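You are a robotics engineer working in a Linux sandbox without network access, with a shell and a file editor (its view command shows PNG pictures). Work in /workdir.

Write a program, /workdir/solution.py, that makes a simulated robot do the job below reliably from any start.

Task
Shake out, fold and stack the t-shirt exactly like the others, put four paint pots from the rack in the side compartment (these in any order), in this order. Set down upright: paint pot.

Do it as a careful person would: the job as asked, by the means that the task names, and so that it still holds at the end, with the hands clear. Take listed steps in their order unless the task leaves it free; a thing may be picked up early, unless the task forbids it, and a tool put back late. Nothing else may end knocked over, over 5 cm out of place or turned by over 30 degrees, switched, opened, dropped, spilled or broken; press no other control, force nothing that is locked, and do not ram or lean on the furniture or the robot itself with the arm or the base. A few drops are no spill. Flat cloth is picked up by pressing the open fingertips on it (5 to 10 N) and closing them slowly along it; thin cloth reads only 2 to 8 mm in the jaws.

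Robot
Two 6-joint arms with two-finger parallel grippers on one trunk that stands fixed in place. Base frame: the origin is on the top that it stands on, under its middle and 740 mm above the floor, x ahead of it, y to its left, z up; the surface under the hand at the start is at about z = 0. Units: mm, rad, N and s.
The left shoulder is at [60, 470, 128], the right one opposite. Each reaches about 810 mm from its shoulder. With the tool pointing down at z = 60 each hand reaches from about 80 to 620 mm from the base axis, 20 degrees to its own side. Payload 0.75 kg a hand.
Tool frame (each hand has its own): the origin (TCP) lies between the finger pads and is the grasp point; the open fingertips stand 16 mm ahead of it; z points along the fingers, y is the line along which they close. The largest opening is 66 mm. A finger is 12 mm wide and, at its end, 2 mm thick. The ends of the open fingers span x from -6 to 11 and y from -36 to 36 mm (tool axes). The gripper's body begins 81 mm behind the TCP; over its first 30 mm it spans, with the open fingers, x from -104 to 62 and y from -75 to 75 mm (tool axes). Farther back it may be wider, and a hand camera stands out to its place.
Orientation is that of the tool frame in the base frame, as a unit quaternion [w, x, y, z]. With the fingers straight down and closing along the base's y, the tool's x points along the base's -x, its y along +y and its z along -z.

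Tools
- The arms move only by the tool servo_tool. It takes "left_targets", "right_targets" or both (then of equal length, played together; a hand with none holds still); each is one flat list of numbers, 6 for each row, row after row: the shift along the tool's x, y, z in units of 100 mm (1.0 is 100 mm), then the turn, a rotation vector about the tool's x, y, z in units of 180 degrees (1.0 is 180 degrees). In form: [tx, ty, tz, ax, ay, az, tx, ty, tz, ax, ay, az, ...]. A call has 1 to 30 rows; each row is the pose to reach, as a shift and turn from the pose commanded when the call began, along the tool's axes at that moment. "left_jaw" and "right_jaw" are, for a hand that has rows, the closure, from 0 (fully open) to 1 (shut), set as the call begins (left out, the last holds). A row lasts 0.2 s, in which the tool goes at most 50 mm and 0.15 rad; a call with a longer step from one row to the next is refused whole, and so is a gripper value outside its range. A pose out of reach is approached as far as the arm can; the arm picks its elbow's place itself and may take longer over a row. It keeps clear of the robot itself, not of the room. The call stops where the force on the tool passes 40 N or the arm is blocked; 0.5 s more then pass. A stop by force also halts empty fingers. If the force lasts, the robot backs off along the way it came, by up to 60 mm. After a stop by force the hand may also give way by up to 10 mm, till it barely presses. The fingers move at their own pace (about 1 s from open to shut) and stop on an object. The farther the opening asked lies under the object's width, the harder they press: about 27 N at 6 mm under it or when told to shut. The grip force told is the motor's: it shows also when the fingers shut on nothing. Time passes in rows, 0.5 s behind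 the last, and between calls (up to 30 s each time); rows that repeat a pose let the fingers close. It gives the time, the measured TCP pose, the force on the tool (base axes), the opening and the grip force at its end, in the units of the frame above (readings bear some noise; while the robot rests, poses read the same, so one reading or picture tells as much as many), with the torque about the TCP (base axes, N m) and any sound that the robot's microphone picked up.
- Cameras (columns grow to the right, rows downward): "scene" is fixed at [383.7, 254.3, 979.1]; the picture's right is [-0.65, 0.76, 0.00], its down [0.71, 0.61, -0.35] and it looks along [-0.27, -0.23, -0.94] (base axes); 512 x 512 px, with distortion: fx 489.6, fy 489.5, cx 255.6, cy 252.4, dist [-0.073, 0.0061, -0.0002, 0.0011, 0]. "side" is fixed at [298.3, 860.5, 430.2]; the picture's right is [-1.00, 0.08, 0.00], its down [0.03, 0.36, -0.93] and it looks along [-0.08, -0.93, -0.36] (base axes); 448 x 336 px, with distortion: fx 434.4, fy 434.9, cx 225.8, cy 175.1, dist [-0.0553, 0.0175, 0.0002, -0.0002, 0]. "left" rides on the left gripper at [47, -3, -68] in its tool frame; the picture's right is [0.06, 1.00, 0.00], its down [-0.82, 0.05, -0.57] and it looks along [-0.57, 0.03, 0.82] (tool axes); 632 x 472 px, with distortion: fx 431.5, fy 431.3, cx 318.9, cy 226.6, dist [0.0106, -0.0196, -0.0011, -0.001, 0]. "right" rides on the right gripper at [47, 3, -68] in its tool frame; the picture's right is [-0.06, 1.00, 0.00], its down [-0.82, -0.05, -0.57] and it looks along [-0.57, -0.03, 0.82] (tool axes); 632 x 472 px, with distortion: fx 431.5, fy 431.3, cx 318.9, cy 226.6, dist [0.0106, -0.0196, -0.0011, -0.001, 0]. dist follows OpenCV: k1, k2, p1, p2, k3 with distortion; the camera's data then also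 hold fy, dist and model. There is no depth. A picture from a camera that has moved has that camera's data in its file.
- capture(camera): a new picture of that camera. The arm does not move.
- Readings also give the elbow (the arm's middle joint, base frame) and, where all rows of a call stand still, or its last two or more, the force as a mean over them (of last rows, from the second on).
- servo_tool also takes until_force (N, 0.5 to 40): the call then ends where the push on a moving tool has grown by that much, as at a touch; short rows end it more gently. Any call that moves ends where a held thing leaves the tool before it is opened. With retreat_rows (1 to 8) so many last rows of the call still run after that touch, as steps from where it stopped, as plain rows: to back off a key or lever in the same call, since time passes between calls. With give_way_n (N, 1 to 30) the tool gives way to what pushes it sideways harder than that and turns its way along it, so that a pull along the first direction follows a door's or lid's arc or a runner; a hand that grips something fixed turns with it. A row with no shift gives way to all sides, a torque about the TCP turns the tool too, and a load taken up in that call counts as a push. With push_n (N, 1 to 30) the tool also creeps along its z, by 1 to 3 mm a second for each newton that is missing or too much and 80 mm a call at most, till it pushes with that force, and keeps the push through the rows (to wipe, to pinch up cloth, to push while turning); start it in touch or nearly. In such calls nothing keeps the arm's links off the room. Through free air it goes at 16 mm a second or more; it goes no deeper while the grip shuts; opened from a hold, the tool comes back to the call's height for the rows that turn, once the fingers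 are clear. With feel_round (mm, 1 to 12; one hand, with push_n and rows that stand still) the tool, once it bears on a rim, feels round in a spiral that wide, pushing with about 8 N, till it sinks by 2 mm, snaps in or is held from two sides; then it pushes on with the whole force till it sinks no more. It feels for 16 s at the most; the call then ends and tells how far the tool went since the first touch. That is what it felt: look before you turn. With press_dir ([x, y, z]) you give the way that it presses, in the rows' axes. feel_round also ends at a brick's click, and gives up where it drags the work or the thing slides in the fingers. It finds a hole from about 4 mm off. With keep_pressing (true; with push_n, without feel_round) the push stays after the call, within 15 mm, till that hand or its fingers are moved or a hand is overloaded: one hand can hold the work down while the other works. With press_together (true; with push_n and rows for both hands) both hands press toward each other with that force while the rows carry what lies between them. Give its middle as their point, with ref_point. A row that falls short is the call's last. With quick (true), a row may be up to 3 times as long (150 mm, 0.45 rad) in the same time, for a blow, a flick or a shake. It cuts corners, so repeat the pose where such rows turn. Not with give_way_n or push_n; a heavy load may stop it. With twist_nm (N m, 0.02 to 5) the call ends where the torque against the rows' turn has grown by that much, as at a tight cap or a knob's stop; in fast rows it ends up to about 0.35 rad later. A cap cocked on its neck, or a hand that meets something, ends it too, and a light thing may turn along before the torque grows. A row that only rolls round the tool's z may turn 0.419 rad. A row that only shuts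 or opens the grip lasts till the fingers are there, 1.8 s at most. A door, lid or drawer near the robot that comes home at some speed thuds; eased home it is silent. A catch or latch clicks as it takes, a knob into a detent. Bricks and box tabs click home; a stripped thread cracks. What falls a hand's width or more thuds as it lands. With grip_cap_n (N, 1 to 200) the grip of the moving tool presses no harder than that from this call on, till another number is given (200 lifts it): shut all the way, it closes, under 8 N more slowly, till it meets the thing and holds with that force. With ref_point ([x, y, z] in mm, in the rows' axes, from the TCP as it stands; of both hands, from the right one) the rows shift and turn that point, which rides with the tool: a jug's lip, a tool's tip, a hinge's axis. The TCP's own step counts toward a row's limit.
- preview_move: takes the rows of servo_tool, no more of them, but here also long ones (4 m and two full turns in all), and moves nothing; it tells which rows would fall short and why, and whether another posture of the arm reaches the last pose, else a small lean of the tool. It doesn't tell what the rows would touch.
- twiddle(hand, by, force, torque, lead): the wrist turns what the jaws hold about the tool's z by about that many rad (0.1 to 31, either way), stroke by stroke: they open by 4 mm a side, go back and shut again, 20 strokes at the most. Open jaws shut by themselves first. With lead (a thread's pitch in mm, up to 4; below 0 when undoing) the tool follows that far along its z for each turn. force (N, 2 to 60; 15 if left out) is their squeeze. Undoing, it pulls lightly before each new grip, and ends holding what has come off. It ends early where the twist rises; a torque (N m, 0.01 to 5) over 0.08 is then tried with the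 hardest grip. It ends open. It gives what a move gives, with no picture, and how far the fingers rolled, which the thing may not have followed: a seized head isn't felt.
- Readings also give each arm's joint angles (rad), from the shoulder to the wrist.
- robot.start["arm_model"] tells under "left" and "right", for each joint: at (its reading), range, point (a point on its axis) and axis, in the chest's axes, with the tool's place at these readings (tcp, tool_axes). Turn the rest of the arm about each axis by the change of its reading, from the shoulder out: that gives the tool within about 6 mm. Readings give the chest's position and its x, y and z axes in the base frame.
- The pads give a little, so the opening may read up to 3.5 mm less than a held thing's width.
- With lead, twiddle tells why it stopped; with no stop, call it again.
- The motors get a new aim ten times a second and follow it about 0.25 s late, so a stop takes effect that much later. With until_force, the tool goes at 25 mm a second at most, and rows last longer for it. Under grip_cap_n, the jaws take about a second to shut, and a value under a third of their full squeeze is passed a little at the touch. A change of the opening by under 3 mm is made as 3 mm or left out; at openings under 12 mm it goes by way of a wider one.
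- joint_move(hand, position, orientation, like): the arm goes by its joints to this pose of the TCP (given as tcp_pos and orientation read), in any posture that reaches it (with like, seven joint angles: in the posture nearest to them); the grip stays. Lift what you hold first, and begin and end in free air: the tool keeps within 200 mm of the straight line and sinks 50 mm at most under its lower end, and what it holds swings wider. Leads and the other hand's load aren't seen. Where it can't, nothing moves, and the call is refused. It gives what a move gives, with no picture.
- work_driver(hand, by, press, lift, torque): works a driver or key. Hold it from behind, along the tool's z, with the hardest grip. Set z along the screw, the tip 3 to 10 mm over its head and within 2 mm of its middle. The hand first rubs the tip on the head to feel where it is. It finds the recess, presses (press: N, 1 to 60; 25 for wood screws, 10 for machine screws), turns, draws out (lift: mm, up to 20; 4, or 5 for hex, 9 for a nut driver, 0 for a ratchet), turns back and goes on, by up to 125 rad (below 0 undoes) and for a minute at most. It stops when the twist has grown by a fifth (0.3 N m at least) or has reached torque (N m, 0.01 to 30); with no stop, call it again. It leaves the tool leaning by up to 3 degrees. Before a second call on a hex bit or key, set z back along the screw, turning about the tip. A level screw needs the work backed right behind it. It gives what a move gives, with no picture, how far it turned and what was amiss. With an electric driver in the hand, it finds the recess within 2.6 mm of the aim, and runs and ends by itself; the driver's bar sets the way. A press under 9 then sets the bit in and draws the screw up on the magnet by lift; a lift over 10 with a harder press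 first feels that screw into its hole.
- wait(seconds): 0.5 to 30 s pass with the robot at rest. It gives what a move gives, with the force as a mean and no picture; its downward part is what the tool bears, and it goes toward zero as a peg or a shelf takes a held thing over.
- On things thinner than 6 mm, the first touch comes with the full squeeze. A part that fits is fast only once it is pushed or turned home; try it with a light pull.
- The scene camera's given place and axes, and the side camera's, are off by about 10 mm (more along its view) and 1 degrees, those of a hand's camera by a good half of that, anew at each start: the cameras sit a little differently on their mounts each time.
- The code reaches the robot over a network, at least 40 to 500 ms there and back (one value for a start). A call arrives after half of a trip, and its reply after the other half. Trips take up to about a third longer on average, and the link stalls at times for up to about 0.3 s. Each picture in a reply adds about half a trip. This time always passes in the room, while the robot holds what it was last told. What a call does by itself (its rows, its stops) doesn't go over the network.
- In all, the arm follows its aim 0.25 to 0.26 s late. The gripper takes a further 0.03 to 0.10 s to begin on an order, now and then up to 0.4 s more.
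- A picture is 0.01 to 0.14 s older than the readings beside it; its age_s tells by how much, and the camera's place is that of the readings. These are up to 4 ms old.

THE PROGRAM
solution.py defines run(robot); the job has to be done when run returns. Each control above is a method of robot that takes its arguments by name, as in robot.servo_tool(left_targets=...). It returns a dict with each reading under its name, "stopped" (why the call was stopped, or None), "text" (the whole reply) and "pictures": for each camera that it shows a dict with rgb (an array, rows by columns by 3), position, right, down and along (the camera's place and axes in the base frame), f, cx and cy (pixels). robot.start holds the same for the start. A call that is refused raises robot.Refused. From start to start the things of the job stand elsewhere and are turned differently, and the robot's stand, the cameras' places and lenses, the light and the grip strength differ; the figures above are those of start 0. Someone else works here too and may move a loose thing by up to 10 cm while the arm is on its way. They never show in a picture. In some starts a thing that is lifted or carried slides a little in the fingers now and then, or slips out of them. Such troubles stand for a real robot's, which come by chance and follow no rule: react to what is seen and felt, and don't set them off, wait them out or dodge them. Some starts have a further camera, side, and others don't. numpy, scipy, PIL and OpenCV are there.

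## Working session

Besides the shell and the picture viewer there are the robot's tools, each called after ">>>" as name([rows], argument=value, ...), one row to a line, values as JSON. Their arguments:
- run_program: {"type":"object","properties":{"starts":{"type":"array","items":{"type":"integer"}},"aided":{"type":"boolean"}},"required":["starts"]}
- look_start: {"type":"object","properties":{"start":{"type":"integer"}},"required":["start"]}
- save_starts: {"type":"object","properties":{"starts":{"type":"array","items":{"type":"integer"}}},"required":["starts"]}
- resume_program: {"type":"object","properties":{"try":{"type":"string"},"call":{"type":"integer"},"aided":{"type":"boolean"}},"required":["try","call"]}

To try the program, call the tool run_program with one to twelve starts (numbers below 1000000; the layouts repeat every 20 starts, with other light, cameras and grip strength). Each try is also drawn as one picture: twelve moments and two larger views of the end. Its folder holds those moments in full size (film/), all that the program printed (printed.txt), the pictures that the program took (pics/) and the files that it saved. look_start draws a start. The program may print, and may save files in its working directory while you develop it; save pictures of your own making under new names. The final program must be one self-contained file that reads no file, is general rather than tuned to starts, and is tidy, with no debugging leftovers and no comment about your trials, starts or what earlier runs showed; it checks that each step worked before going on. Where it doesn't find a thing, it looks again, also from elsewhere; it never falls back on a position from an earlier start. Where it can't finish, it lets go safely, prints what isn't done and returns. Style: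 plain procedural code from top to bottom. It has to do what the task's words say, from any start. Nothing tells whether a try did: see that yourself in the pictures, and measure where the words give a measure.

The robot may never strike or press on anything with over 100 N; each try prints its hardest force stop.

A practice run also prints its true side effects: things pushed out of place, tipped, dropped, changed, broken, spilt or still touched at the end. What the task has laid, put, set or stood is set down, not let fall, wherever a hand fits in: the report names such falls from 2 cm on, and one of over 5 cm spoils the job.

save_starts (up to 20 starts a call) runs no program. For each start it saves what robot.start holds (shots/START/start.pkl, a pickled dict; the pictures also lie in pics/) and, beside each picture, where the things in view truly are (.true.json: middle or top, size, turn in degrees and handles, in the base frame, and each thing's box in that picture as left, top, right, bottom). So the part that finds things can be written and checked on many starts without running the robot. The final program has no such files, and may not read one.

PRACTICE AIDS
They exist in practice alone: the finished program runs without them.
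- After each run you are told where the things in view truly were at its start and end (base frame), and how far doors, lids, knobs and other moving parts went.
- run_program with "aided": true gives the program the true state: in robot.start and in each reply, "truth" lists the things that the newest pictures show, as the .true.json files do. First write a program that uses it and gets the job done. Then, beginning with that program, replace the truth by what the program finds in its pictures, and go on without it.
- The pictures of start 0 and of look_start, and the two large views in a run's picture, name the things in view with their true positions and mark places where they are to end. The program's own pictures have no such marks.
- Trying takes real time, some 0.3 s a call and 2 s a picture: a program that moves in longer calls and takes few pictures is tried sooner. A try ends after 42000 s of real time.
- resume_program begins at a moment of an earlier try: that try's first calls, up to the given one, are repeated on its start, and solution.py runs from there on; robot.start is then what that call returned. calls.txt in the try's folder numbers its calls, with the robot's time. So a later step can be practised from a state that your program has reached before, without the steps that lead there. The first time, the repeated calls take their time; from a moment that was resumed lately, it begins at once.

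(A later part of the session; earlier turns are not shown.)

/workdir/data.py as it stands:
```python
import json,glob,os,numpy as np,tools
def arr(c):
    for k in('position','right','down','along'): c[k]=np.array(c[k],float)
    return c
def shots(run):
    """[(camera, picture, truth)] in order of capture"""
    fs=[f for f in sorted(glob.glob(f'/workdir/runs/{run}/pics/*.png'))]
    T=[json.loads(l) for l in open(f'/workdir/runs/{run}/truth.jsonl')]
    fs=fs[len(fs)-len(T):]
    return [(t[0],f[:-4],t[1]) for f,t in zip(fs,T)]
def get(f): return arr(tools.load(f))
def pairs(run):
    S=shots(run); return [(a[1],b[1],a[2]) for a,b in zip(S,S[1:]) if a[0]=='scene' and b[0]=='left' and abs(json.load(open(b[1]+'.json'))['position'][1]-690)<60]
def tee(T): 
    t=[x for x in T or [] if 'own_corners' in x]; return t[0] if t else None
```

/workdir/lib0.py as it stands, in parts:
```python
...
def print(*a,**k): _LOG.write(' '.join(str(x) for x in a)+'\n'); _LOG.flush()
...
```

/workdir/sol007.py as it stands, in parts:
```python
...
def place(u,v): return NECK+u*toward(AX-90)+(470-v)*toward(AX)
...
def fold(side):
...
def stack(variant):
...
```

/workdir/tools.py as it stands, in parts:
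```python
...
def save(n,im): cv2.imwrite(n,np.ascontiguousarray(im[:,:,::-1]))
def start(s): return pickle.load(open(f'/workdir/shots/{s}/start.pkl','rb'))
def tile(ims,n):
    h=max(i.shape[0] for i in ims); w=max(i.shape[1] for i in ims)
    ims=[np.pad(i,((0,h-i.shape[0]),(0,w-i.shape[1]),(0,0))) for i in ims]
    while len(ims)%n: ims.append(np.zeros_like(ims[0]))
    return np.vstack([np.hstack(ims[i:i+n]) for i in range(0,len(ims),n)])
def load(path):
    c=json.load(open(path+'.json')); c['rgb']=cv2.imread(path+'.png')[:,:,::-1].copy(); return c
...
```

View /workdir/v/a.png

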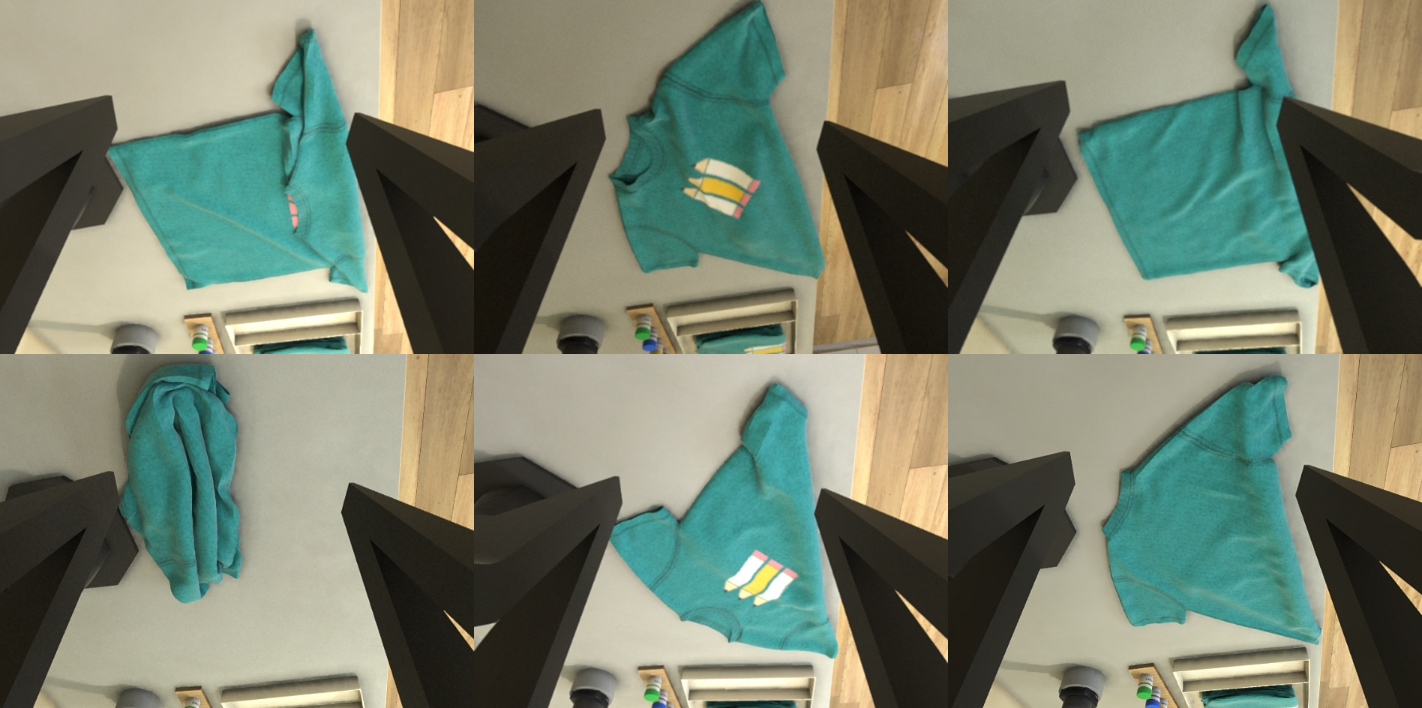

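```bash
mkdir -p /workdir/parts && cd /workdir && cat > parts/a_head.py <<'E'
"""Shake out, fold and stack the t-shirt, then put the four paint pots in the side compartment.

Lengths are in mm in the base frame, headings in degrees from +x toward +y.
"""
import cv2
import numpy as np
from scipy import ndimage
from scipy.optimize import least_squares
from scipy.spatial.transform import Rotation

HANDS = ("left", "right")
SHOULDER = {"left": np.array([60.0, 470, 128]), "right": np.array([60.0, -470, 128])}
TABLE_EDGE = 560

state = {"reading": {}, "command": {}, "goal": {}}


class Setback(Exception):
    """A step did not go as planned."""


# ---------------------------------------------------------------- plane geometry

def unit(vector):
    return vector / max(np.linalg.norm(vector), 1e-9)


def heading(vector):
    return np.degrees(np.arctan2(vector[1], vector[0]))


def toward(angle):
    return np.array([np.cos(np.radians(angle)), np.sin(np.radians(angle))])


def wrap(angle, period=360):
    return (angle + period / 2) % period - period / 2


def azimuth(hand, point):
    return heading(np.asarray(point)[:2] - SHOULDER[hand][:2])


def radius(hand, point):
    return np.linalg.norm(np.asarray(point)[:2] - SHOULDER[hand][:2])


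def axes(angle):
    """Rows: the direction across a heading (to its right) and the direction along it."""
    return np.array([toward(angle - 90), toward(angle)])


def placed(frame, points):
    """Base-frame places of (across, along) points of a frame (x, y, heading)."""
    return frame[:2] + np.asarray(points, float) @ axes(frame[2])


def local(frame, points):
    return (points - frame[:2]) @ axes(frame[2]).T


E
cat > parts/b_cam.py <<'E'
# ---------------------------------------------------------------- cameras

CELL = 2.0
GRID = np.stack(np.meshgrid(np.arange(-160, 660, CELL), np.arange(-440, 860, CELL), indexing="ij"), -1)
PLATE_RADIUS, PLATE_TOP = 102.3, 8.0


def at_height(points, z):
    return np.concatenate([points, np.full(np.shape(points)[:-1] + (1,), z)], -1)


def project(camera, points):
    offset = points - camera["position"]
    depth = np.maximum(offset @ camera["along"], 1.0)
    x, y = offset @ camera["right"] / depth, offset @ camera["down"] / depth
    k1, k2, p1, p2, k3 = camera["dist"]
    r2 = np.minimum(x * x + y * y, 1.5)
    gain = 1 + k1 * r2 + k2 * r2 ** 2 + k3 * r2 ** 3
    u = x * gain + 2 * p1 * x * y + p2 * (r2 + 2 * x * x)
    v = y * gain + p1 * (r2 + 2 * y * y) + 2 * p2 * x * y
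    return np.stack([camera["f"] * u + camera["cx"], camera["fy"] * v + camera["cy"]], -1)


def unproject(camera, pixels, z):
    matrix = np.array([[camera["f"], 0, camera["cx"]], [0, camera["fy"], camera["cy"]], [0, 0, 1]])
    pixels = np.asarray(pixels, float).reshape(-1, 1, 2)
    flat = cv2.undistortPoints(pixels, matrix, np.asarray(camera["dist"], float))[:, 0]
    rays = flat[:, :1] * camera["right"] + flat[:, 1:] * camera["down"] + camera["along"]
    return (camera["position"] + rays * (z - camera["position"][2]) / rays[:, 2:])[:, :2]


def corrected(camera, fix):
    """The camera shifted by fix[:3] and turned by the rotation vector fix[3:]."""
    turn = Rotation.from_rotvec(fix[3:]).as_matrix()
    turned = {name: turn @ camera[name] for name in ("right", "down", "along")}
    return {**camera, **turned, "position": camera["position"] + fix[:3]}


def sample(camera, image, points, outside=np.nan):
    pixels = project(camera, points)
    return ndimage.map_coordinates(image, [pixels[..., 1], pixels[..., 0]], order=1, cval=outside)


def on_grid(image, points):
    index = (points - GRID[0, 0]) / CELL
    return ndimage.map_coordinates(image, np.moveaxis(index, -1, 0), order=1, mode="nearest")


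def softened(gap, scale):
    """Residuals whose squares make a loss that tolerates outliers."""
    return np.sign(gap) * np.sqrt(np.log1p((gap / scale) ** 2))


def signed_distance(mask):
    return ndimage.distance_transform_edt(~mask) - ndimage.distance_transform_edt(mask)


def calibrate_scene(camera):
    """The scene camera's mounting error, from the rims of the arms' octagonal base plates."""
    light = np.log(camera["rgb"].astype(float).mean(2) + 10)
    angles = np.radians(np.repeat([-135, -90, -45, 0, 45, 90, 135], 9))
    normal = np.c_[np.cos(angles), np.sin(angles), 0 * angles]
    tangent = np.c_[-np.sin(angles), np.cos(angles), 0 * angles]
    octagon = PLATE_RADIUS * normal + np.tile(np.linspace(-32, 32, 9), 7)[:, None] * tangent
    rims = [octagon + [x, y, PLATE_TOP] for x, y, _ in SHOULDER.values()]
    shifts = np.array([[x, y, 0.0] for x in range(-70, 71, 2) for y in range(-70, 71, 2)])
    scores = []
    for rim in rims:
        at = rim + shifts[:, None]
        step = np.nan_to_num(sample(camera, light, at + 3 * normal) - sample(camera, light, at - 3 * normal))
        scores.append(np.clip(step, -0.5, 0.5).sum(1).reshape(71, 71))
    support = [ndimage.maximum_filter(score, 25) for score in scores]
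    guess = np.vstack([rims[k] + shifts[np.argmax(scores[k] + support[1 - k])] for k in (0, 1)])
    rim, normal = np.vstack(rims), np.vstack([normal, normal])
    reach = np.arange(-6, 6.01, 0.25)
    fix = np.zeros(6)
    for scale in (3.0, 1.0, 1.0):
        seen = corrected(camera, fix)
        level = sample(seen, light, guess[:, None] + reach[:, None] * normal[:, None])
        good = level[:, -1] - level[:, 0] > 0.4
        rise = np.clip(np.diff(np.exp(level[good]), axis=1), 0, None) ** 2
        offset = rise @ (reach[1:] - 0.125) / rise.sum(1)
        pixels = project(seen, guess[good] + offset[:, None] * normal[good])

        def misfit(trial):
            gap = (unproject(corrected(camera, trial), pixels, PLATE_TOP) - rim[good, :2]) * normal[good, :2]
            return np.r_[softened(gap.sum(1), scale), trial[:3] / [8, 8, 14], trial[3:] / np.radians(0.8)]

        fix = least_squares(misfit, fix, x_scale=[10] * 3 + [0.01] * 3).x
        guess = rim
    return fix


E
cat > parts/c_shirt.py <<'E'
# ---------------------------------------------------------------- seeing the shirt

# The flat shirt in its own frame: across, and along from the middle of the neck toward the hem.
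HALF = np.array([[174, 455], [180, 175], [216, 175], [273, 83], [57, -13], [30, 0]], float)
OUTLINE = np.vstack([HALF, HALF[::-1] * [-1, 1]])
HEM, SLEEVE = HALF[0], HALF[3]
CLOTH_TOP = 4.0


def is_cloth(rgb):
    red, green, blue = np.moveaxis(cv2.GaussianBlur(rgb, (3, 3), 0.6).astype(float), -1, 0)
    return (green - red > 0.25 * green + 4) & (blue - red > 0.2 * green) & (green > 0.85 * blue)


def classify(camera):
    """Per pixel: 1 for cloth, 0 where the dark robot hides the table, -1 for the rest."""
    cloth = ndimage.binary_opening(is_cloth(camera["rgb"]))
    light = camera["rgb"].mean(2)
    dark = ndimage.binary_opening((light < 0.5 * np.percentile(light, 70)) & ~cloth, iterations=3)
    return np.where(ndimage.binary_dilation(dark, iterations=3), 0.0, np.where(cloth, 1.0, -1.0))


def from_above(camera, labels):
    return sample(camera, labels, at_height(GRID, CLOTH_TOP), outside=0.0)


def largest(mask):
    parts, count = ndimage.label(mask)
    return parts == 1 + np.argmax(np.bincount(parts.ravel(), minlength=count + 2)[1:])


def silhouette(view):
    """The loose shirt's cells in a view from above, with its print filled in."""
    cloth = (view > 0.02) & (GRID[..., 1] > -20)
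    return largest(ndimage.binary_fill_holes(ndimage.binary_closing(cloth, iterations=3)))


def rim_of(mask, known):
    """Points on the mask's edge, where that edge is really seen."""
    edge = mask & ~ndimage.binary_erosion(mask)
    return GRID[edge & ndimage.binary_erosion(known, iterations=4)]


def register(camera, labels, rim):
    """A hand camera corrected so that it sees the shirt's edge where the scene camera does."""
    if len(rim) < 60:
        return camera
    points = at_height(rim[::3], CLOTH_TOP)
    distance = signed_distance(ndimage.binary_fill_holes(labels > 0))
    hidden = ndimage.binary_dilation(labels == 0, iterations=3).astype(float)

    def gaps(fix):
        trial = corrected(camera, fix)
        unseen = sample(trial, hidden, points, outside=1.0) > 0.5
        return np.where(unseen, 8.0, sample(trial, distance, points, outside=0.0))

    def misfit(fix, scale):
        return np.r_[0.3 * softened(gaps(fix), scale), fix[:3] / 7, fix[3:] / np.radians(3)]

    turns = np.radians(np.arange(-6, 6.1, 1.5))
    fix = min((np.r_[0, 0, 0, a, b, c] for a in turns for b in turns for c in turns),
              key=lambda trial: np.sum(misfit(trial, 10) ** 2))
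    for scale in (6, 2):
        fix = least_squares(misfit, fix, x_scale=[10] * 3 + [0.01] * 3, args=(scale,)).x
    state["last_fix"] = fix  # DBG
    return corrected(camera, fix)


def combine(scene, hand):
    """The shirt's cells and the cells seen at all, from the scene camera and a hand camera."""
    view = from_above(scene, classify(scene))
    known = ndimage.binary_erosion(ndimage.binary_closing(view != 0), iterations=2)
    labels = classify(hand)
    other = from_above(register(hand, labels, rim_of(silhouette(view), known)), labels)
    return silhouette(np.where(known, view, other)), known | ndimage.binary_closing(other != 0)


def cut(polygon, normal, limit):
    """The polygon without what lies farther than limit along normal."""
    kept = []
    for a, b in zip(polygon, np.roll(polygon, -1, axis=0)):
        over_a, over_b = a @ normal - limit, b @ normal - limit
        if over_a <= 0:
            kept.append(a)
        if over_a * over_b < 0:
            kept.append(a + (b - a) * over_a / (over_a - over_b))
    return np.array(kept)


def filled(polygon, shape):
    """A mask of a polygon given in cell units."""
    corners = np.round(16 * polygon[:, ::-1]).astype(np.int32)
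    return cv2.fillPoly(np.zeros(shape, np.uint8), [corners], 1, shift=4) > 0


def traced(polygon):
    """Evenly spaced points round a polygon."""
    closed = np.vstack([polygon, polygon[0]])
    length = np.r_[0, np.cumsum(np.linalg.norm(np.diff(closed, axis=0), axis=1))]
    steps = np.arange(0, length[-1], 8)
    return np.c_[np.interp(steps, length, closed[:, 0]), np.interp(steps, length, closed[:, 1])]


def refine(mask, known, points, frame):
    """The frame near the given one that lays the points best on the silhouette's edge."""
    distance = CELL * signed_distance(mask)
    points = points[on_grid(known.astype(float), placed(frame, points)) > 0.5]
    for scale in (12, 4):
        frame = least_squares(lambda trial: softened(on_grid(distance, placed(trial, points)), scale),
                              frame, x_scale=[4, 4, 1]).x
    return frame


def match(mask, known, polygon):
    """How well a polygon can cover the silhouette (overlap over union), and its frame."""
    size, half = 4 * CELL, 48
    coarse = np.pad(np.where(mask, 1.0, -1.0 * known)[::4, ::4], half, constant_values=-1).astype(np.float32)
    middle = (polygon.min(0) + polygon.max(0)) / 2
    best = (-np.inf, None)
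    for angle in range(0, 360, 5):
        kernel = filled((polygon - middle) @ axes(angle) / size + half, (2 * half + 1,) * 2)
        _, score, _, (column, row) = cv2.minMaxLoc(cv2.matchTemplate(coarse, kernel.astype(np.float32), cv2.TM_CCORR))
        if score > best[0]:
            best = (score, np.r_[GRID[4 * row, 4 * column] - middle @ axes(angle), angle])
    frame = refine(mask, known, traced(polygon), best[1])
    model = filled((placed(frame, polygon) - GRID[0, 0]) / CELL, mask.shape)
    return (model & mask).sum() / max((mask | (model & known)).sum(), 1), frame


DIAGONAL = np.array([0.640, 0.769])
SHAPES = {
    "flat": OUTLINE,
    "by the sleeves": cut(OUTLINE, np.array([0.0, -1.0]), -105),
    "by sleeve +1": cut(OUTLINE, DIAGONAL, 225),
    "by sleeve -1": cut(OUTLINE, DIAGONAL * [-1, 1], 225),
}


E
cat > build.py <<'E'
import glob,sys
src=''.join(open(f).read() for f in sorted(glob.glob('/workdir/parts/*.py'))).rstrip()+'\n'
open('/workdir/main.py','w').write(src)
E
python build.py; cat > t7.py <<'E'
import sys,time,pickle; from data import *; from tools import tile,save; import main as M, cv2
def views(run):
    fix=np.load(f'runs/{run}/fix.npy')
    for a,b,T in pairs(run):
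        yield M.corrected(get(a),fix),get(b),tee(T)
if __name__=='__main__':
    out=[]
    for s in range(12):
        for k,(sc,lf,t) in enumerate(views(f'007_start{s}')):
            M.state['last_fix']=np.zeros(6); t0=time.time(); m,kn=M.combine(sc,lf); f=M.state['last_fix']
            if m.sum()<500: continue
            r={n:M.match(m,kn,p) for n,p in M.SHAPES.items()}
            print(s,k,t['lies_open'],np.int32(f[:3]),np.round(np.degrees(f[3:]),1),[round(float(v[0]),2) for v in r.values()],int(m.sum()*4/1000),round(time.time()-t0,1))
            out.append((s,k,m,kn,t,r))
    pickle.dump(out,open('/tmp/m007.pkl','wb'))
E
python t7.py
```

```text
0 0 0.18 [ 0  0 -1] [ 1.3 -0.4  0.2] [0.03, 0.21, 0.0, 0.26] 30 0.7
0 1 0.58 [ 0 -1 -1] [-0.  -0.7 -0.2] [0.75, 0.85, 0.75, 0.83] 104 0.7
0 2 0.74 [-2 -1  0] [-0.1 -1.  -0.1] [0.84, 0.93, 0.73, 0.76] 132 0.7
0 3 0.97 [0 0 0] [-0.1 -0.6 -0.2] [0.97, 0.73, 0.64, 0.63] 177 0.7
0 4 0.93 [ 1 -1  0] [ 0.  -0.6 -0.3] [0.94, 0.71, 0.64, 0.65] 172 0.7
0 5 0.35 [0 0 0] [ 0.7 -0.9 -0.4] [0.54, 0.56, 0.72, 0.68] 61 0.7
0 6 0.3 [ 0  0 -2] [ 0.1 -0.7 -0.1] [0.45, 0.49, 0.6, 0.61] 51 0.6
1 0 0.17 [ 1 -1  0] [ 0.6 -0.2  1.4] [0.01, 0.01, 0.0, 0.26] 29 0.7
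1 1 0.53 [0 1 1] [-1.1 -1.2  0.9] [0.55, 0.69, 0.78, 0.83] 93 0.7
1 2 0.59 [0 2 1] [-1.2 -1.2  1. ] [0.56, 0.68, 0.8, 0.91] 103 0.7
1 3 0.5 [1 1 1] [-1.  -1.2  0.8] [0.51, 0.63, 0.74, 0.75] 88 0.7
1 4 0.62 [3 2 3] [-0.8 -0.8  0.9] [0.67, 0.72, 0.81, 0.92] 111 0.7
2 0 0.17 [ 1 -1  0] [ 0.7 -2.8  2.4] [0.01, 0.2, 0.0, 0.32] 31 0.7
2 1 0.25 [2 0 0] [ 0.  -3.   2.3] [0.65, 0.67, 0.66, 0.7] 36 0.7
2 2 0.35 [3 0 0] [-1.3 -3.   3. ] [0.49, 0.52, 0.64, 0.58] 50 0.7
2 3 0.32 [2 0 0] [-1.6 -3.4  2.3] [0.69, 0.64, 0.68, 0.72] 49 0.7
2 4 0.24 [2 0 0] [-1.1 -3.7  1.9] [0.58, 0.57, 0.61, 0.5] 32 0.6
2 5 0.34 [1 0 0] [-1.  -3.1  2.9] [0.63, 0.66, 0.69, 0.71] 54 0.7
2 6 0.7 [0 6 5] [-2.4 -3.9  2.6] [0.77, 0.77, 0.79, 0.9] 125 0.7
3 0 0.18 [ 0 -1 -1] [1.4 0.4 1.1] [0.2, 0.23, 0.3, 0.32] 29 0.7
3 1 0.2 [-1  0  0] [-0.2  1.5  0.4] [0.36, 0.45, 0.48, 0.48] 23 0.7
3 2 0.71 [ 3 -8  1] [0.9 2.6 2. ] [0.75, 0.92, 0.73, 0.73] 128 0.7
3 3 0.69 [ 3 -8  2] [0.9 2.4 1.7] [0.73, 0.89, 0.76, 0.77] 124 0.7
3 4 0.7 [ 2 -8  1] [1.  2.4 1.8] [0.74, 0.9, 0.76, 0.76] 126 0.7
3 5 0.67 [ 1 -5  0] [0.4 2.6 2.2] [0.74, 0.91, 0.75, 0.75] 123 0.7
3 6 0.69 [ 2 -6  0] [0.6 2.7 2.2] [0.75, 0.92, 0.75, 0.75] 126 0.7
4 0 0.17 [ 0  0 -1] [ 3.7  0.6 -0.4] [0.01, 0.18, 0.26, 0.23] 30 0.7
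4 1 0.22 [0 1 0] [ 2.9  1.5 -0.4] [0.47, 0.52, 0.63, 0.56] 37 0.7
4 2 0.26 [-1  1 -1] [ 3.4  0.3 -1.4] [0.56, 0.56, 0.63, 0.6] 44 0.7
4 3 0.27 [-2  0 -1] [ 3.   0.9 -0.6] [0.53, 0.55, 0.64, 0.69] 46 0.7
4 4 0.27 [-2  0 -1] [ 3.1  1.1 -0.4] [0.57, 0.56, 0.66, 0.7] 48 0.6
4 5 0.27 [-1  1 -2] [ 4.   0.8 -0.5] [0.56, 0.57, 0.49, 0.66] 48 0.6
4 6 0.32 [-1  0 -1] [3.6 1.9 0.9] [0.16, 0.25, 0.15, 0.47] 54 0.7
5 0 0.17 [ 0  0 -1] [ 2.7 -1.3 -1.3] [0.23, 0.28, 0.34, 0.33] 31 0.7
5 1 0.28 [ 0  1 -1] [ 2.4 -1.8 -2. ] [0.45, 0.51, 0.66, 0.61] 48 0.7
5 2 0.67 [ 2 -2  3] [ 1.8 -1.9 -2.5] [0.7, 0.88, 0.78, 0.78] 120 0.7
5 3 0.64 [2 4 0] [ 1.1 -2.  -2.7] [0.67, 0.75, 0.92, 0.79] 115 0.7
5 4 0.55 [ 0  1 -2] [ 1.3 -2.2 -2.5] [0.57, 0.63, 0.83, 0.76] 97 0.7
5 5 0.68 [ 0  2 -1] [ 1.1 -2.2 -2.7] [0.69, 0.75, 0.91, 0.78] 122 0.7
5 6 0.56 [1 3 0] [ 1.1 -1.8 -2.5] [0.57, 0.68, 0.77, 0.86] 101 0.8
6 0 0.17 [ 0 -2  0] [-0.3  0.1 -0.9] [0.03, 0.2, 0.27, 0.0] 29 0.7
6 1 0.22 [ 0 -1  0] [-1.3 -0.3 -1.4] [0.5, 0.52, 0.51, 0.6] 38 0.6
6 2 0.25 [0 0 0] [-0.6  0.8 -0.5] [0.61, 0.62, 0.72, 0.57] 41 0.7
6 3 0.18 [0 0 1] [-1.9  0.4  0.2] [0.31, 0.69, 0.59, 0.59] 18 0.7
6 4 0.32 [ 0 -1 -2] [-1.5  0.8 -0. ] [0.46, 0.49, 0.51, 0.55] 49 0.7
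6 5 0.75 [ 0 -3 -2] [-1.8  0.7 -0.4] [0.8, 0.87, 0.68, 0.67] 121 0.7
6 6 0.29 [0 0 0] [-1.7  0.7  0.3] [0.78, 0.75, 0.87, 0.83] 46 0.7
7 0 0.17 [ 0 -1 -1] [2.  1.1 2.5] [0.0, 0.0, 0.03, 0.12] 29 0.7
7 1 0.54 [-1  3  2] [0.9 1.8 3.5] [0.59, 0.73, 0.77, 0.86] 95 0.7
7 2 0.65 [-1  4  5] [0.8 1.8 4.1] [0.68, 0.74, 0.88, 0.8] 115 0.7
7 3 0.66 [1 7 5] [0.6 2.1 4.1] [0.71, 0.76, 0.94, 0.79] 118 0.7
7 4 0.65 [0 7 3] [0.5 2.  4.1] [0.71, 0.74, 0.94, 0.8] 116 0.8
7 5 0.66 [0 6 4] [0.7 2.2 4.2] [0.71, 0.75, 0.95, 0.8] 118 0.7
7 6 0.68 [0 7 5] [0.6 2.2 4.1] [0.73, 0.75, 0.93, 0.8] 120 0.7
8 0 0.17 [ 0 -1  0] [ 0.  -1.5  1.4] [0.01, 0.24, 0.33, 0.3] 29 0.7
8 1 0.44 [1 0 1] [-1.6 -1.5  2.3] [0.48, 0.62, 0.69, 0.71] 80 0.7
8 2 0.51 [0 0 0] [-1.9 -1.5  2.2] [0.55, 0.64, 0.76, 0.76] 91 0.7
8 3 0.56 [0 0 0] [-1.8 -1.8  2.2] [0.63, 0.66, 0.79, 0.84] 98 0.7
8 4 0.25 [0 0 0] [0. 0. 0.] [0.04, 0.09, 0.0, 0.01] 41 0.6
9 0 0.17 [1 0 0] [ 0.6 -1.9  1.6] [0.18, 0.0, 0.01, 0.28] 30 0.7
9 1 0.3 [0 0 0] [0.8 0.9 5.1] [0.4, 0.48, 0.6, 0.59] 53 0.7
9 2 0.51 [-3  1  0] [-0.2  0.5  5.7] [0.45, 0.61, 0.76, 0.77] 88 0.7
9 3 0.38 [0 0 0] [-0.1  0.8  5.6] [0.41, 0.46, 0.52, 0.59] 65 0.7
9 4 0.29 [0 0 0] [-0.1  1.1  5.7] [0.22, 0.09, 0.1, 0.0] 49 0.7
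9 5 0.69 [-2  1 -2] [-0.4  0.9  5.8] [0.71, 0.74, 0.91, 0.78] 124 0.7
9 6 0.66 [ 0  1 -1] [-0.3  1.   5.7] [0.66, 0.74, 0.92, 0.79] 117 0.7
10 0 0.18 [0 0 0] [0.5 0.3 0.5] [0.18, 0.07, 0.28, 0.28] 30 0.7
10 1 0.21 [0 0 0] [0.  1.1 1.2] [0.59, 0.61, 0.72, 0.71] 36 0.7
10 2 0.3 [-1  0  0] [0.3 0.4 0.8] [0.7, 0.7, 0.74, 0.69] 50 0.6
10 3 0.3 [0 0 0] [0.5 0.8 0.9] [0.62, 0.62, 0.72, 0.67] 50 0.7
10 4 0.29 [0 0 0] [0.1 1.  1.5] [0.63, 0.57, 0.72, 0.69] 49 0.7
10 5 0.69 [ 0 -1 -2] [-0.4  1.   1.2] [0.72, 0.78, 0.79, 0.9] 124 0.7
11 0 0.17 [ 0 -1 -1] [ 2.5 -0.9 -0.6] [0.03, 0.05, 0.27, 0.24] 30 0.7
11 1 0.32 [ 0  0 -1] [ 1.4 -1.  -0.9] [0.51, 0.56, 0.55, 0.64] 55 0.7
11 2 0.56 [ 0 -3 -6] [ 0.7 -1.7 -1.6] [0.57, 0.69, 0.8, 0.87] 100 0.7
11 3 0.37 [ 0  0 -2] [ 2.2 -0.4 -0.2] [0.53, 0.67, 0.77, 0.72] 66 0.6
11 4 0.5 [ 0 -3 -4] [ 0.7 -1.8 -1.7] [0.51, 0.64, 0.74, 0.79] 89 0.7
11 5 0.57 [ 0 -2 -4] [ 0.5 -1.9 -1.9] [0.58, 0.71, 0.79, 0.89] 101 0.7
```

```bash
cd /workdir && ls parts && cat > t8.py <<'E'
import pickle,cv2,numpy as np,main as M; from tools import tile,save
out=pickle.load(open('/tmp/m007.pkl','rb')); ims=[]
def px(p): return (int((760-p[1])/3.2),int((640-p[0])/3.2))
for s,k,m,kn,t,r in out:
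    n=max(r,key=lambda n:r[n][0])
    if r[n][0]<.82 or m.sum()*4<80000: continue
    X,Y=np.meshgrid(640-3.2*np.arange(205),760-3.2*np.arange(240),indexing='ij'); P=np.stack([X,Y],-1)
    im=(M.on_grid(m*1.,P)[...,None]*np.array([-150,-50,-50])+60+120*M.on_grid(kn*1.,P)[...,None]).clip(0,255).astype(np.uint8)
    cv2.polylines(im,[np.array([px(p) for p in M.placed(r[n][1],M.SHAPES[n])])],True,(255,0,0))
    for p in t['own_corners']: cv2.circle(im,px(p),2,(255,255,0),-1)
    cv2.putText(im,f'{s}.{k} {n[-7:]} {r[n][0]:.2f}',(2,200),0,.45,(0,0,0)); ims.append(im)
save('v/a.png',tile(ims,6))
E
python t8.py
```

```text
a_head.py
b_cam.py
c_shirt.py
```

View /workdir/v/a.png

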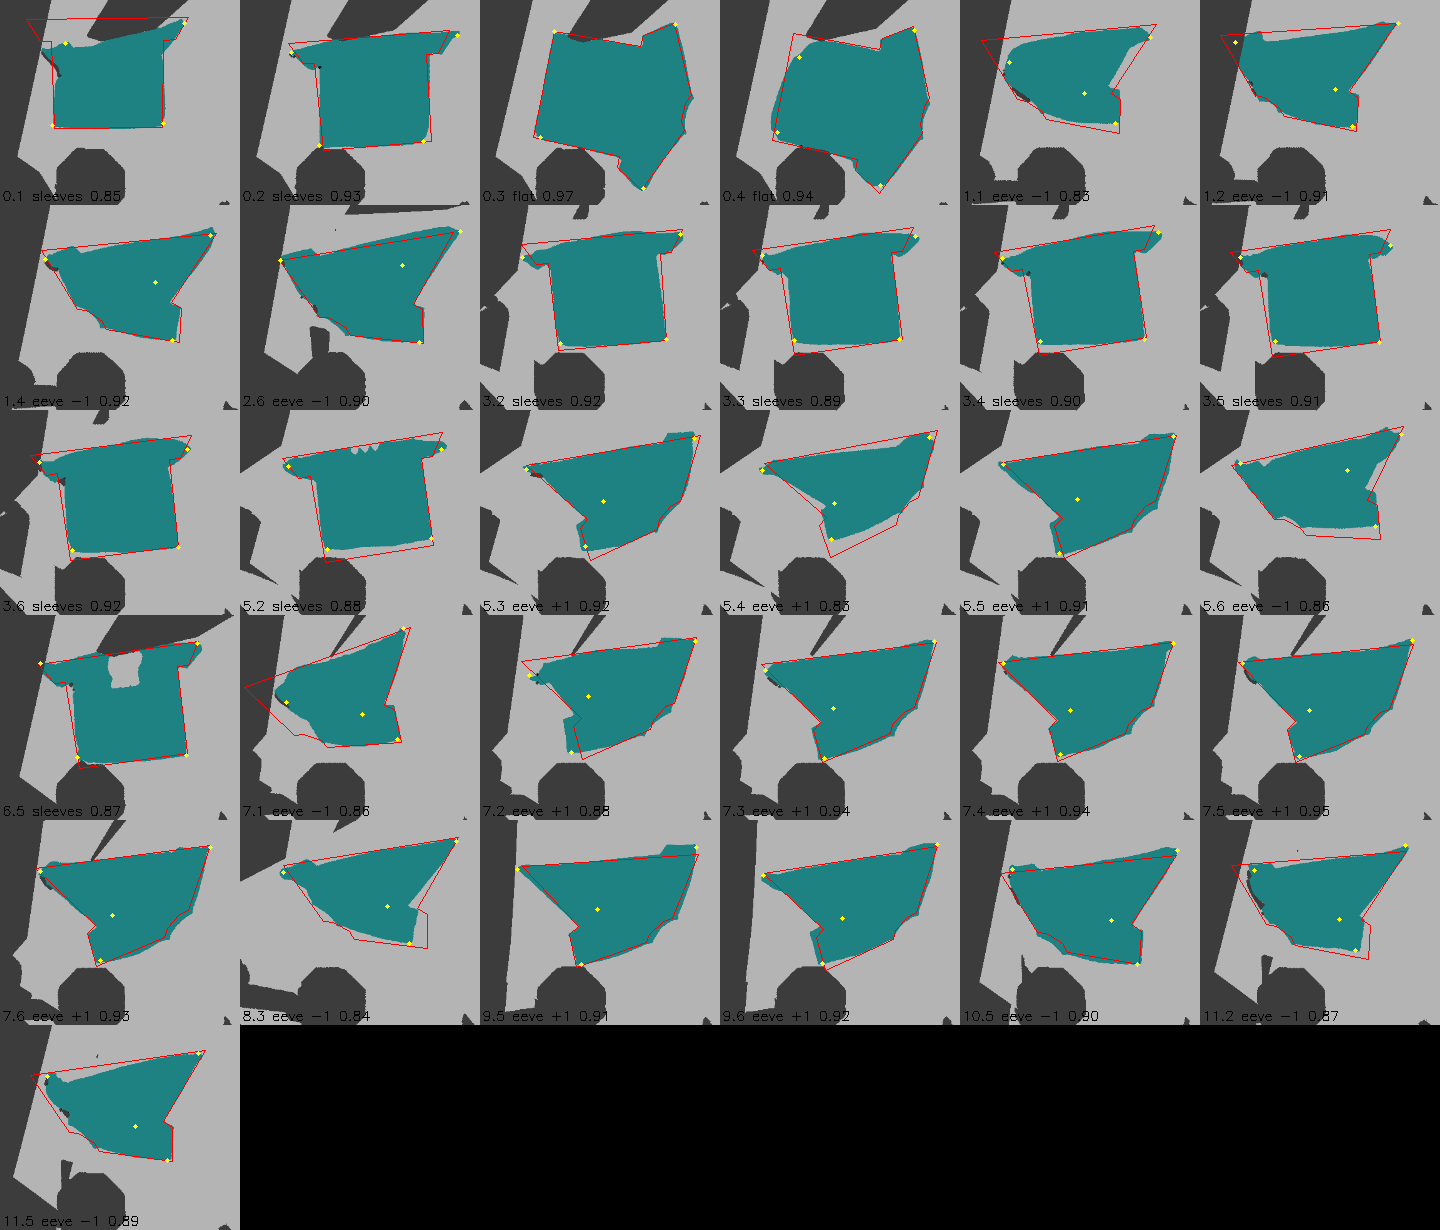

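```bash
cd /workdir
python - <<'E'
from tools import *; import main as M
from scipy.spatial.transform import Rotation as Rot
ims=[]
for s in (0,1,2,5,9,13):
    st=start(s); c=st['pictures']['right']; q=st['right_orientation']; R=Rot.from_quat([*q[1:],q[0]]).as_matrix(); im=c['rgb'].copy()
    for p in([11,33,16],[-6,33,16],[11,-33,16],[-6,-33,16]):
        u=M.project(c,np.array(st['right_tcp_pos'])+R@p); cv2.circle(im,(int(u[0]),int(u[1])),3,(255,0,255),-1)
    print(s,np.round(R.T@(c['position']-st['right_tcp_pos'])),c['f'],c['rgb'].shape); ims.append(cv2.resize(im,(474,354)))
save('v/a.png',tile(ims,3))
E
python - <<'E'
import json
for s in (0,4,13): print([x for x in json.load(open(__import__('glob').glob(f'/workdir/shots/{s}/**/*scene.true.json',recursive=True)[0])) if 'pot' in x.get('name','')][:1] if 0 else open(__import__('glob').glob(f'/workdir/shots/{s}/**/*scene.true.json',recursive=True)[0]).read().replace('\n','').replace(' ','')[:700])
E
```

```text
0 [ 47.   2. -69.] 431.5 (472, 632, 3)
1 [ 47.   2. -69.] 431.5 (472, 632, 3)
2 [ 48.   3. -69.] 431.5 (472, 632, 3)
5 [ 47.   3. -69.] 431.5 (472, 632, 3)
9 [ 48.   3. -69.] 431.5 (472, 632, 3)
13 [ 47.   2. -69.] 431.5 (472, 632, 3)
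{"time_s":0.0,"things":[{"name":"tealt-shirt","centre":[325.0,336.0,30.0],"corners":[[401.0,410.0,12.0],[263.0,436.0,6.0],[261.0,260.0,9.0],[335.0,203.0,14.0]],"top_z":88.0,"own_corners":[[371.0,270.0,2.0],[352.0,351.0,5.0],[390.0,394.0,1.0],[310.0,232.0,1.0]],"lies_open":0.18,"neck":[266.0,418.0,9.0],"box":[256,385,374,502]},{"name":"paintpot","centre":[151.0,-168.0,30.0],"size":[33.0,33.0,48.0],"yaw":85.0,"tilt":0,"foot_top_z":[6.0,54.0],"box":[169,201,187,223]},{"name":"sidecompartment","top":[376.0,-11.0,4.0],"size":[88.0,289.0],"yaw":88.0},{"name":"paintpot","centre":[166.0,12.0,30.0],"size":[33.0,33.0,48.0],"yaw":85.0,"tilt":0,"foot_top_z":[6.0,54.0],"box":[227,258,244,280]},{"name":"p
{"time_s":0.0,"things":[{"name":"tealt-shirt","centre":[325.0,335.0,30.0],"corners":[[407.0,403.0,12.0],[271.0,441.0,6.0],[254.0,265.0,9.0],[323.0,202.0,14.0]],"top_z":88.0,"own_corners":[[365.0,266.0,2.0],[353.0,348.0,5.0],[394.0,387.0,1.0],[301.0,234.0,1.0]],"lies_open":0.17,"neck":[273.0,422.0,9.0],"box":[147,346,246,483]},{"name":"paintpot","centre":[136.0,-56.0,30.0],"size":[33.0,33.0,48.0],"yaw":92.0,"tilt":0,"foot_top_z":[6.0,54.0],"box":[250,184,267,208]},{"name":"sidecompartment","top":[358.0,-6.0,4.0],"size":[88.0,289.0],"yaw":96.0},{"name":"paintpot","centre":[138.0,-116.0,30.0],"size":[33.0,33.0,48.0],"yaw":92.0,"tilt":0,"foot_top_z":[6.0,54.0],"box":[243,157,260,181]},{"name":"p
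{"time_s":0.0,"things":[{"name":"tealt-shirt","centre":[325.0,335.0,30.0],"corners":[[410.0,399.0,12.0],[276.0,443.0,6.0],[251.0,268.0,9.0],[317.0,202.0,14.0]],"top_z":88.0,"own_corners":[[362.0,264.0,2.0],[353.0,346.0,5.0],[396.0,384.0,1.0],[296.0,235.0,1.0]],"lies_open":0.18,"neck":[277.0,424.0,9.0],"box":[315,291,429,390]},{"name":"paintpot","centre":[163.0,6.0,30.0],"size":[33.0,33.0,48.0],"yaw":85.0,"tilt":0,"foot_top_z":[6.0,54.0],"box":[191,243,210,266]},{"name":"sidecompartment","top":[365.0,5.0,4.0],"size":[88.0,289.0],"yaw":90.0},{"name":"paintpot","centre":[149.0,-173.0,30.0],"size":[33.0,33.0,48.0],"yaw":85.0,"tilt":0,"foot_top_z":[6.0,54.0],"box":[102,234,124,258]},{"name":"pain
```

View /workdir/v/a.png

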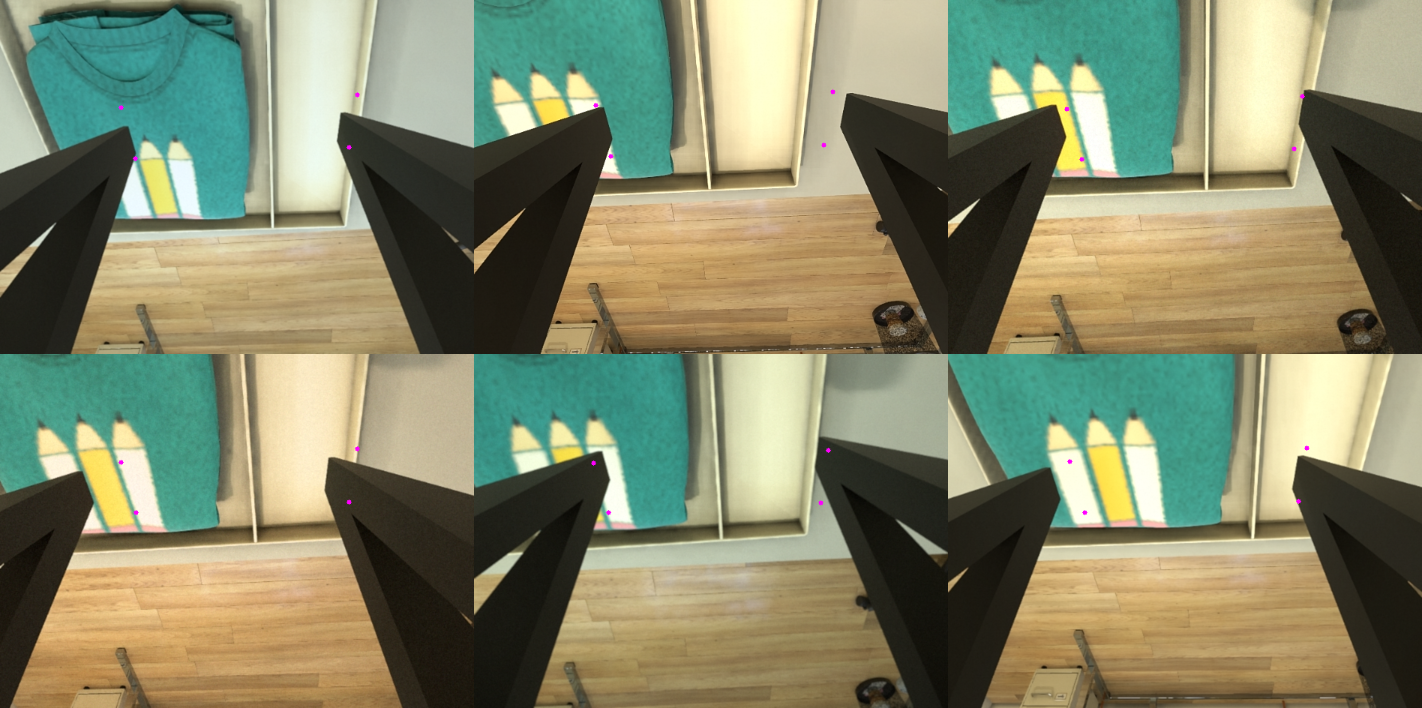

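```bash
cd /workdir && cat > parts/d_box.py <<'E'
# ---------------------------------------------------------------- seeing the pile, the box and the pots

PILE_HALF, PILE_TOP = np.array([107.5, 122.0]), 45.0
BOX_HALF, BOX_RIM, DIVIDER = np.array([171.0, 146.0]), 30.0, -79.5
POT_RADIUS, POT_HEIGHT = 16.5, 48.0
LID_HUES = {"green": (62, 14), "blue": (112, 10), "yellow": (25, 6), "red": (2, 8)}
CORNERS = np.array([[1, 1], [1, -1], [-1, -1], [-1, 1]])


def find_pile(scene):
    """The pile's frame: its middle, heading from the collar toward the fold. None if it is hidden."""
    cloth = sample(scene, is_cloth(scene["rgb"]) * 1.0, at_height(GRID, 30.0), outside=0.0) > 0.5
    cloth &= GRID[..., 1] < 30
    cloth = largest(ndimage.binary_opening(ndimage.binary_closing(cloth, iterations=2), iterations=2))
    if cloth.sum() * CELL ** 2 < 25000:
        return None
    middle, size, angle = cv2.minAreaRect(GRID[cloth].astype(np.float32))
    if not all(195 < side < 290 for side in size):
        return None
    sides = traced(PILE_HALF * CORNERS)
    sides = sides[np.min(np.abs(sides) - PILE_HALF, axis=1) < -25]
    return refine(cloth, np.ones_like(cloth), sides, np.r_[middle, wrap(angle, 90)])


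def find_box(scene, pile):
    """The box's frame, from its bright rim and divider; the side compartment lies at negative across."""
    steps = np.linspace(-0.9, 0.9, 19)
    lines = [(np.c_[across + 0 * steps, BOX_HALF[1] * steps], [1, 0]) for across in (-BOX_HALF[0], DIVIDER, BOX_HALF[0])]
    lines += [(np.c_[BOX_HALF[0] * steps, along + 0 * steps], [0, 1]) for along in (-BOX_HALF[1], BOX_HALF[1])]
    points = np.vstack([line for line, _ in lines])
    normals = np.repeat([normal for _, normal in lines], len(steps), axis=0)
    light = np.log(sample(scene, scene["rgb"].mean(2), at_height(GRID, BOX_RIM), outside=0.0) + 10)

    def ridge(frame):
        before, on, after = (on_grid(light, placed(frame, points + k * normals)) for k in (-5, 0, 5))
        return np.clip(on - (before + after) / 2, -0.15, 0.15).mean()

    frame = np.r_[placed(pile, [-47, -4]), pile[2]]
    for shifts, turns in ((np.arange(-24, 25, 3), np.arange(-8, 8.1, 1)), (np.arange(-2, 3), np.arange(-0.6, 0.7, 0.3))):
        frame = max((frame + [x, y, turn] for x in shifts for y in shifts for turn in turns), key=ridge)
    state["ridge"] = ridge(frame)  # DBG
    return frame if ridge(frame) > 0.04 else None


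def lid_blobs(camera, colour):
    """The pixels (column, row) of each patch that has this lid's colour."""
    hue, saturation, value = np.moveaxis(cv2.cvtColor(camera["rgb"], cv2.COLOR_RGB2HSV).astype(int), -1, 0)
    middle, spread = LID_HUES[colour]
    mask = (abs(wrap(hue - middle, 180)) <= spread) & (saturation > (170 if colour == "yellow" else 120)) & (value > 50)
    parts, count = ndimage.label(ndimage.binary_opening(mask, iterations=2))
    return [np.argwhere(parts == k)[:, ::-1] for k in range(1, count + 1)]


def find_pot(scene, colour):
    """Where the pot with this lid stands, or None."""
    found = []
    for blob in lid_blobs(scene, colour):
        points = unproject(scene, blob, POT_HEIGHT + 2)
        size = cv2.minAreaRect(points.astype(np.float32))[1]
        if 22 < min(size) and max(size) < 46 and points[:, 0].mean() < TABLE_EDGE:
            found.append(points.mean(0))
    return found[0] if len(found) == 1 else None


def calibrate_hand(camera, tcp, turn):
    """A hand camera shifted so that it sees the ends of its wide open fingers where they are."""
    light = camera["rgb"].max(2)
    dark = ndimage.binary_opening(light < 0.45 * np.percentile(light, 80), iterations=2)
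    ends, pixels = [], []
    for side in (-1, 1):
        corners = tcp + np.array([[6, 34 * side, 16], [-6, 33 * side, 16]]) @ turn.T
        window = np.linalg.norm(np.indices(dark.shape)[::-1].T - project(camera, corners).mean(0), axis=-1).T < 110
        finger = np.argwhere(largest(dark & window))[:, ::-1]
        if len(finger) < 500:
            return None
        for corner, outward in zip(corners, ([-0.7 * side, -0.7], [-side, 0.05])):
            extent = finger @ outward
            ends.append(corner)
            pixels.append(finger[extent > extent.max() - 0.8].mean(0))

    def misfit(shift):
        return (project(corrected(camera, np.r_[shift, 0, 0, 0]), np.array(ends)) - pixels).ravel()

    shift = least_squares(misfit, np.zeros(3)).x
    state["hand_fix"] = (np.round(turn.T @ shift, 1), np.round(misfit(shift)))  # DBG
    return turn.T @ shift if np.abs(misfit(shift)).max() < 12 and np.linalg.norm(shift) < 25 else None


def measure_lid(camera, colour, expected):
    """The middle of a lid's top, from its outline in a close picture. None if it is not near the expected place."""
    blobs = [blob for blob in lid_blobs(camera, colour) if len(blob) > 2500]
    if not blobs:
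        return None
    blob = min(blobs, key=lambda blob: np.linalg.norm(blob.mean(0) - project(camera, expected)))
    outward = np.array([toward(angle) for angle in range(180, 361, 15)])
    circle = at_height(POT_RADIUS * np.array([toward(angle) for angle in range(0, 360, 5)]), 0.0)

    def misfit(middle):
        return (project(camera, middle + circle) @ outward.T).max(0) - (blob @ outward.T).max(0) - 0.5

    middle = least_squares(misfit, expected).x
    state["lid_fit"] = (np.round(middle - expected, 1), np.round(np.abs(misfit(middle)).max(), 1))  # DBG
    return middle if np.abs(misfit(middle)).max() < 6 and np.linalg.norm(middle - expected) < 35 else None


E
python build.py; cat > t9.py <<'E'
from data import *; from tools import start; import main as M, glob
from scipy.spatial.transform import Rotation as Rot
np.set_printoptions(precision=1,suppress=True,linewidth=200)
seen=set()
for d in sorted(glob.glob('runs/00[57]_*'),reverse=True):
    run=d[5:]; s=int(run.split('start')[1])
    if s in seen: continue
    seen.add(s)
    try: S=[x for x in shots(run) if x[0]=='scene']
    except Exception as e: print(run,'no truth'); continue
    sc=M.corrected(get(S[0][1]),np.load(d+'/fix.npy')); T=S[0][2]
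    P=max([x for x in T if x['name']=='folded t-shirt'],key=lambda x:x['centre'][2]); B=[x for x in T if x['name']=='gift box'][0]; C=[x for x in T if 'compart' in x['name']][0]
    p=M.find_pile(sc); b=M.find_box(sc,p); pots=np.array([x['centre'][:2] for x in T if 'pot' in x['name']]); pots=pots[np.argsort(-pots[:,1])]
    f=[M.find_pot(sc,c) for c in M.LID_HUES]
    print(s,'pile',p-[*P['centre'][:2],P['yaw']-90],'box',b-[*B['centre'][:2],B['yaw']-90],round(M.state['ridge'],2),'comp',M.local(np.r_[B['centre'][:2],B['yaw']-90],np.array(C['top'][:2])),'pots',[None if a is None else np.int32(np.round(a-b)).tolist() for a,b in zip(f,pots)])
for s in range(20):
    st=start(s); q=st['right_orientation']; R=Rot.from_quat([*q[1:],q[0]]).as_matrix()
    r=M.calibrate_hand(st['pictures']['right'],np.array(st['right_tcp_pos']),R); print(s,r is not None,*M.state['hand_fix'])
E
python t9.py
```

```text
9 pile [ 6.9 -4.1 -3.5] box [ 0.1 -1.   0.5] 0.15 comp [-125.    -0.8] pots [[-2, 1], [-1, 1], [-3, 1], [-1, 0]]
8 pile [3.3 0.4 1.2] box [-12.8   0.4  -0.4] 0.11 comp [-126.     0.8] pots [[0, 2], [0, 2], [-2, 1], [0, 1]]
7 pile [2.  1.9 3.5] box [ 2.7 -1.3  0.5] 0.15 comp [-125.1   -0.6] pots [[-1, 1], [0, 2], None, [0, 0]]
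6 pile [ 3.9 -0.7  2.9] box [-0.6 -1.9 -0.1] 0.13 comp [-126.    -0.2] pots [[-1, 1], [-2, 1], [-2, 0], [-2, 0]]
5 pile [ 2.9 -4.  -5.8] box [ 1.8 -0.9  0.2] 0.15 comp [-125.    0.] pots [[-2, -1], [-1, 0], None, [0, 0]]
4 pile [ 3.7 -0.9  2.4] box [ 1.9 -2.   0.1] 0.15 comp [-125.6    1.1] pots [[0, -2], [0, -2], [-1, -3], [0, -2]]
3 pile [ 2.1 -3.3 -1.2] box [ 1.4 -2.3  0.4] 0.15 comp [-125.    -0.8] pots [[-1, -1], [0, 1], [-2, 1], [0, -1]]
2 pile [ 2.4 -2.1  2.2] box [ 1.6 -4.3 -0.1] 0.15 comp [-125.    -0.2] pots [[0, -2], [1, -2], [-1, -2], [1, -3]]
11 pile [ 3.8 -1.9  0.2] box [ 0.7 -1.9 -0.1] 0.15 comp [-125.    -0.2] pots [[-1, -1], [0, 0], [-2, -1], [0, -1]]
10 pile [ 0.4 -0.6  4.3] box [ 2.1 -3.2  0.3] 0.15 comp [-125.   -1.] pots [[0, -1], [0, -1], None, [1, -2]]
1 pile [ 5.4 -1.2 -0.4] box [ 1.7 -1.2 -0.1] 0.15 comp [-125.    1.] pots [[0, 0], [0, 0], [-2, 0], [-1, -1]]
0 pile [ 4.6 -1.4  1.6] box [ 1.1 -2.5  0.3] 0.14 comp [-125.1   -0.4] pots [[-1, 0], [0, 0], None, [-1, -1]]Traceback (most recent call last):
  File "/workdir/t9.py", line 13, in <module>
    p=M.find_pile(sc); b=M.find_box(sc,p); pots=np.array([x['centre'][:2] for x in T if 'pot' in x['name']]); pots=pots[np.argsort(-pots[:,1])]
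                         ~~~~~~~~~~^^^^^^
  File "/workdir/main.py", line 330, in find_box
    frame = np.r_[placed(pile, [-47, -4]), pile[2]]
                  ~~~~~~^^^^^^^^^^^^^^^^^
  File "/workdir/main.py", line 55, in placed
    return frame[:2] + np.asarray(points, float) @ axes(frame[2])
           ~~~~~^^^^
TypeError: 'NoneType' object is not subscriptable
```

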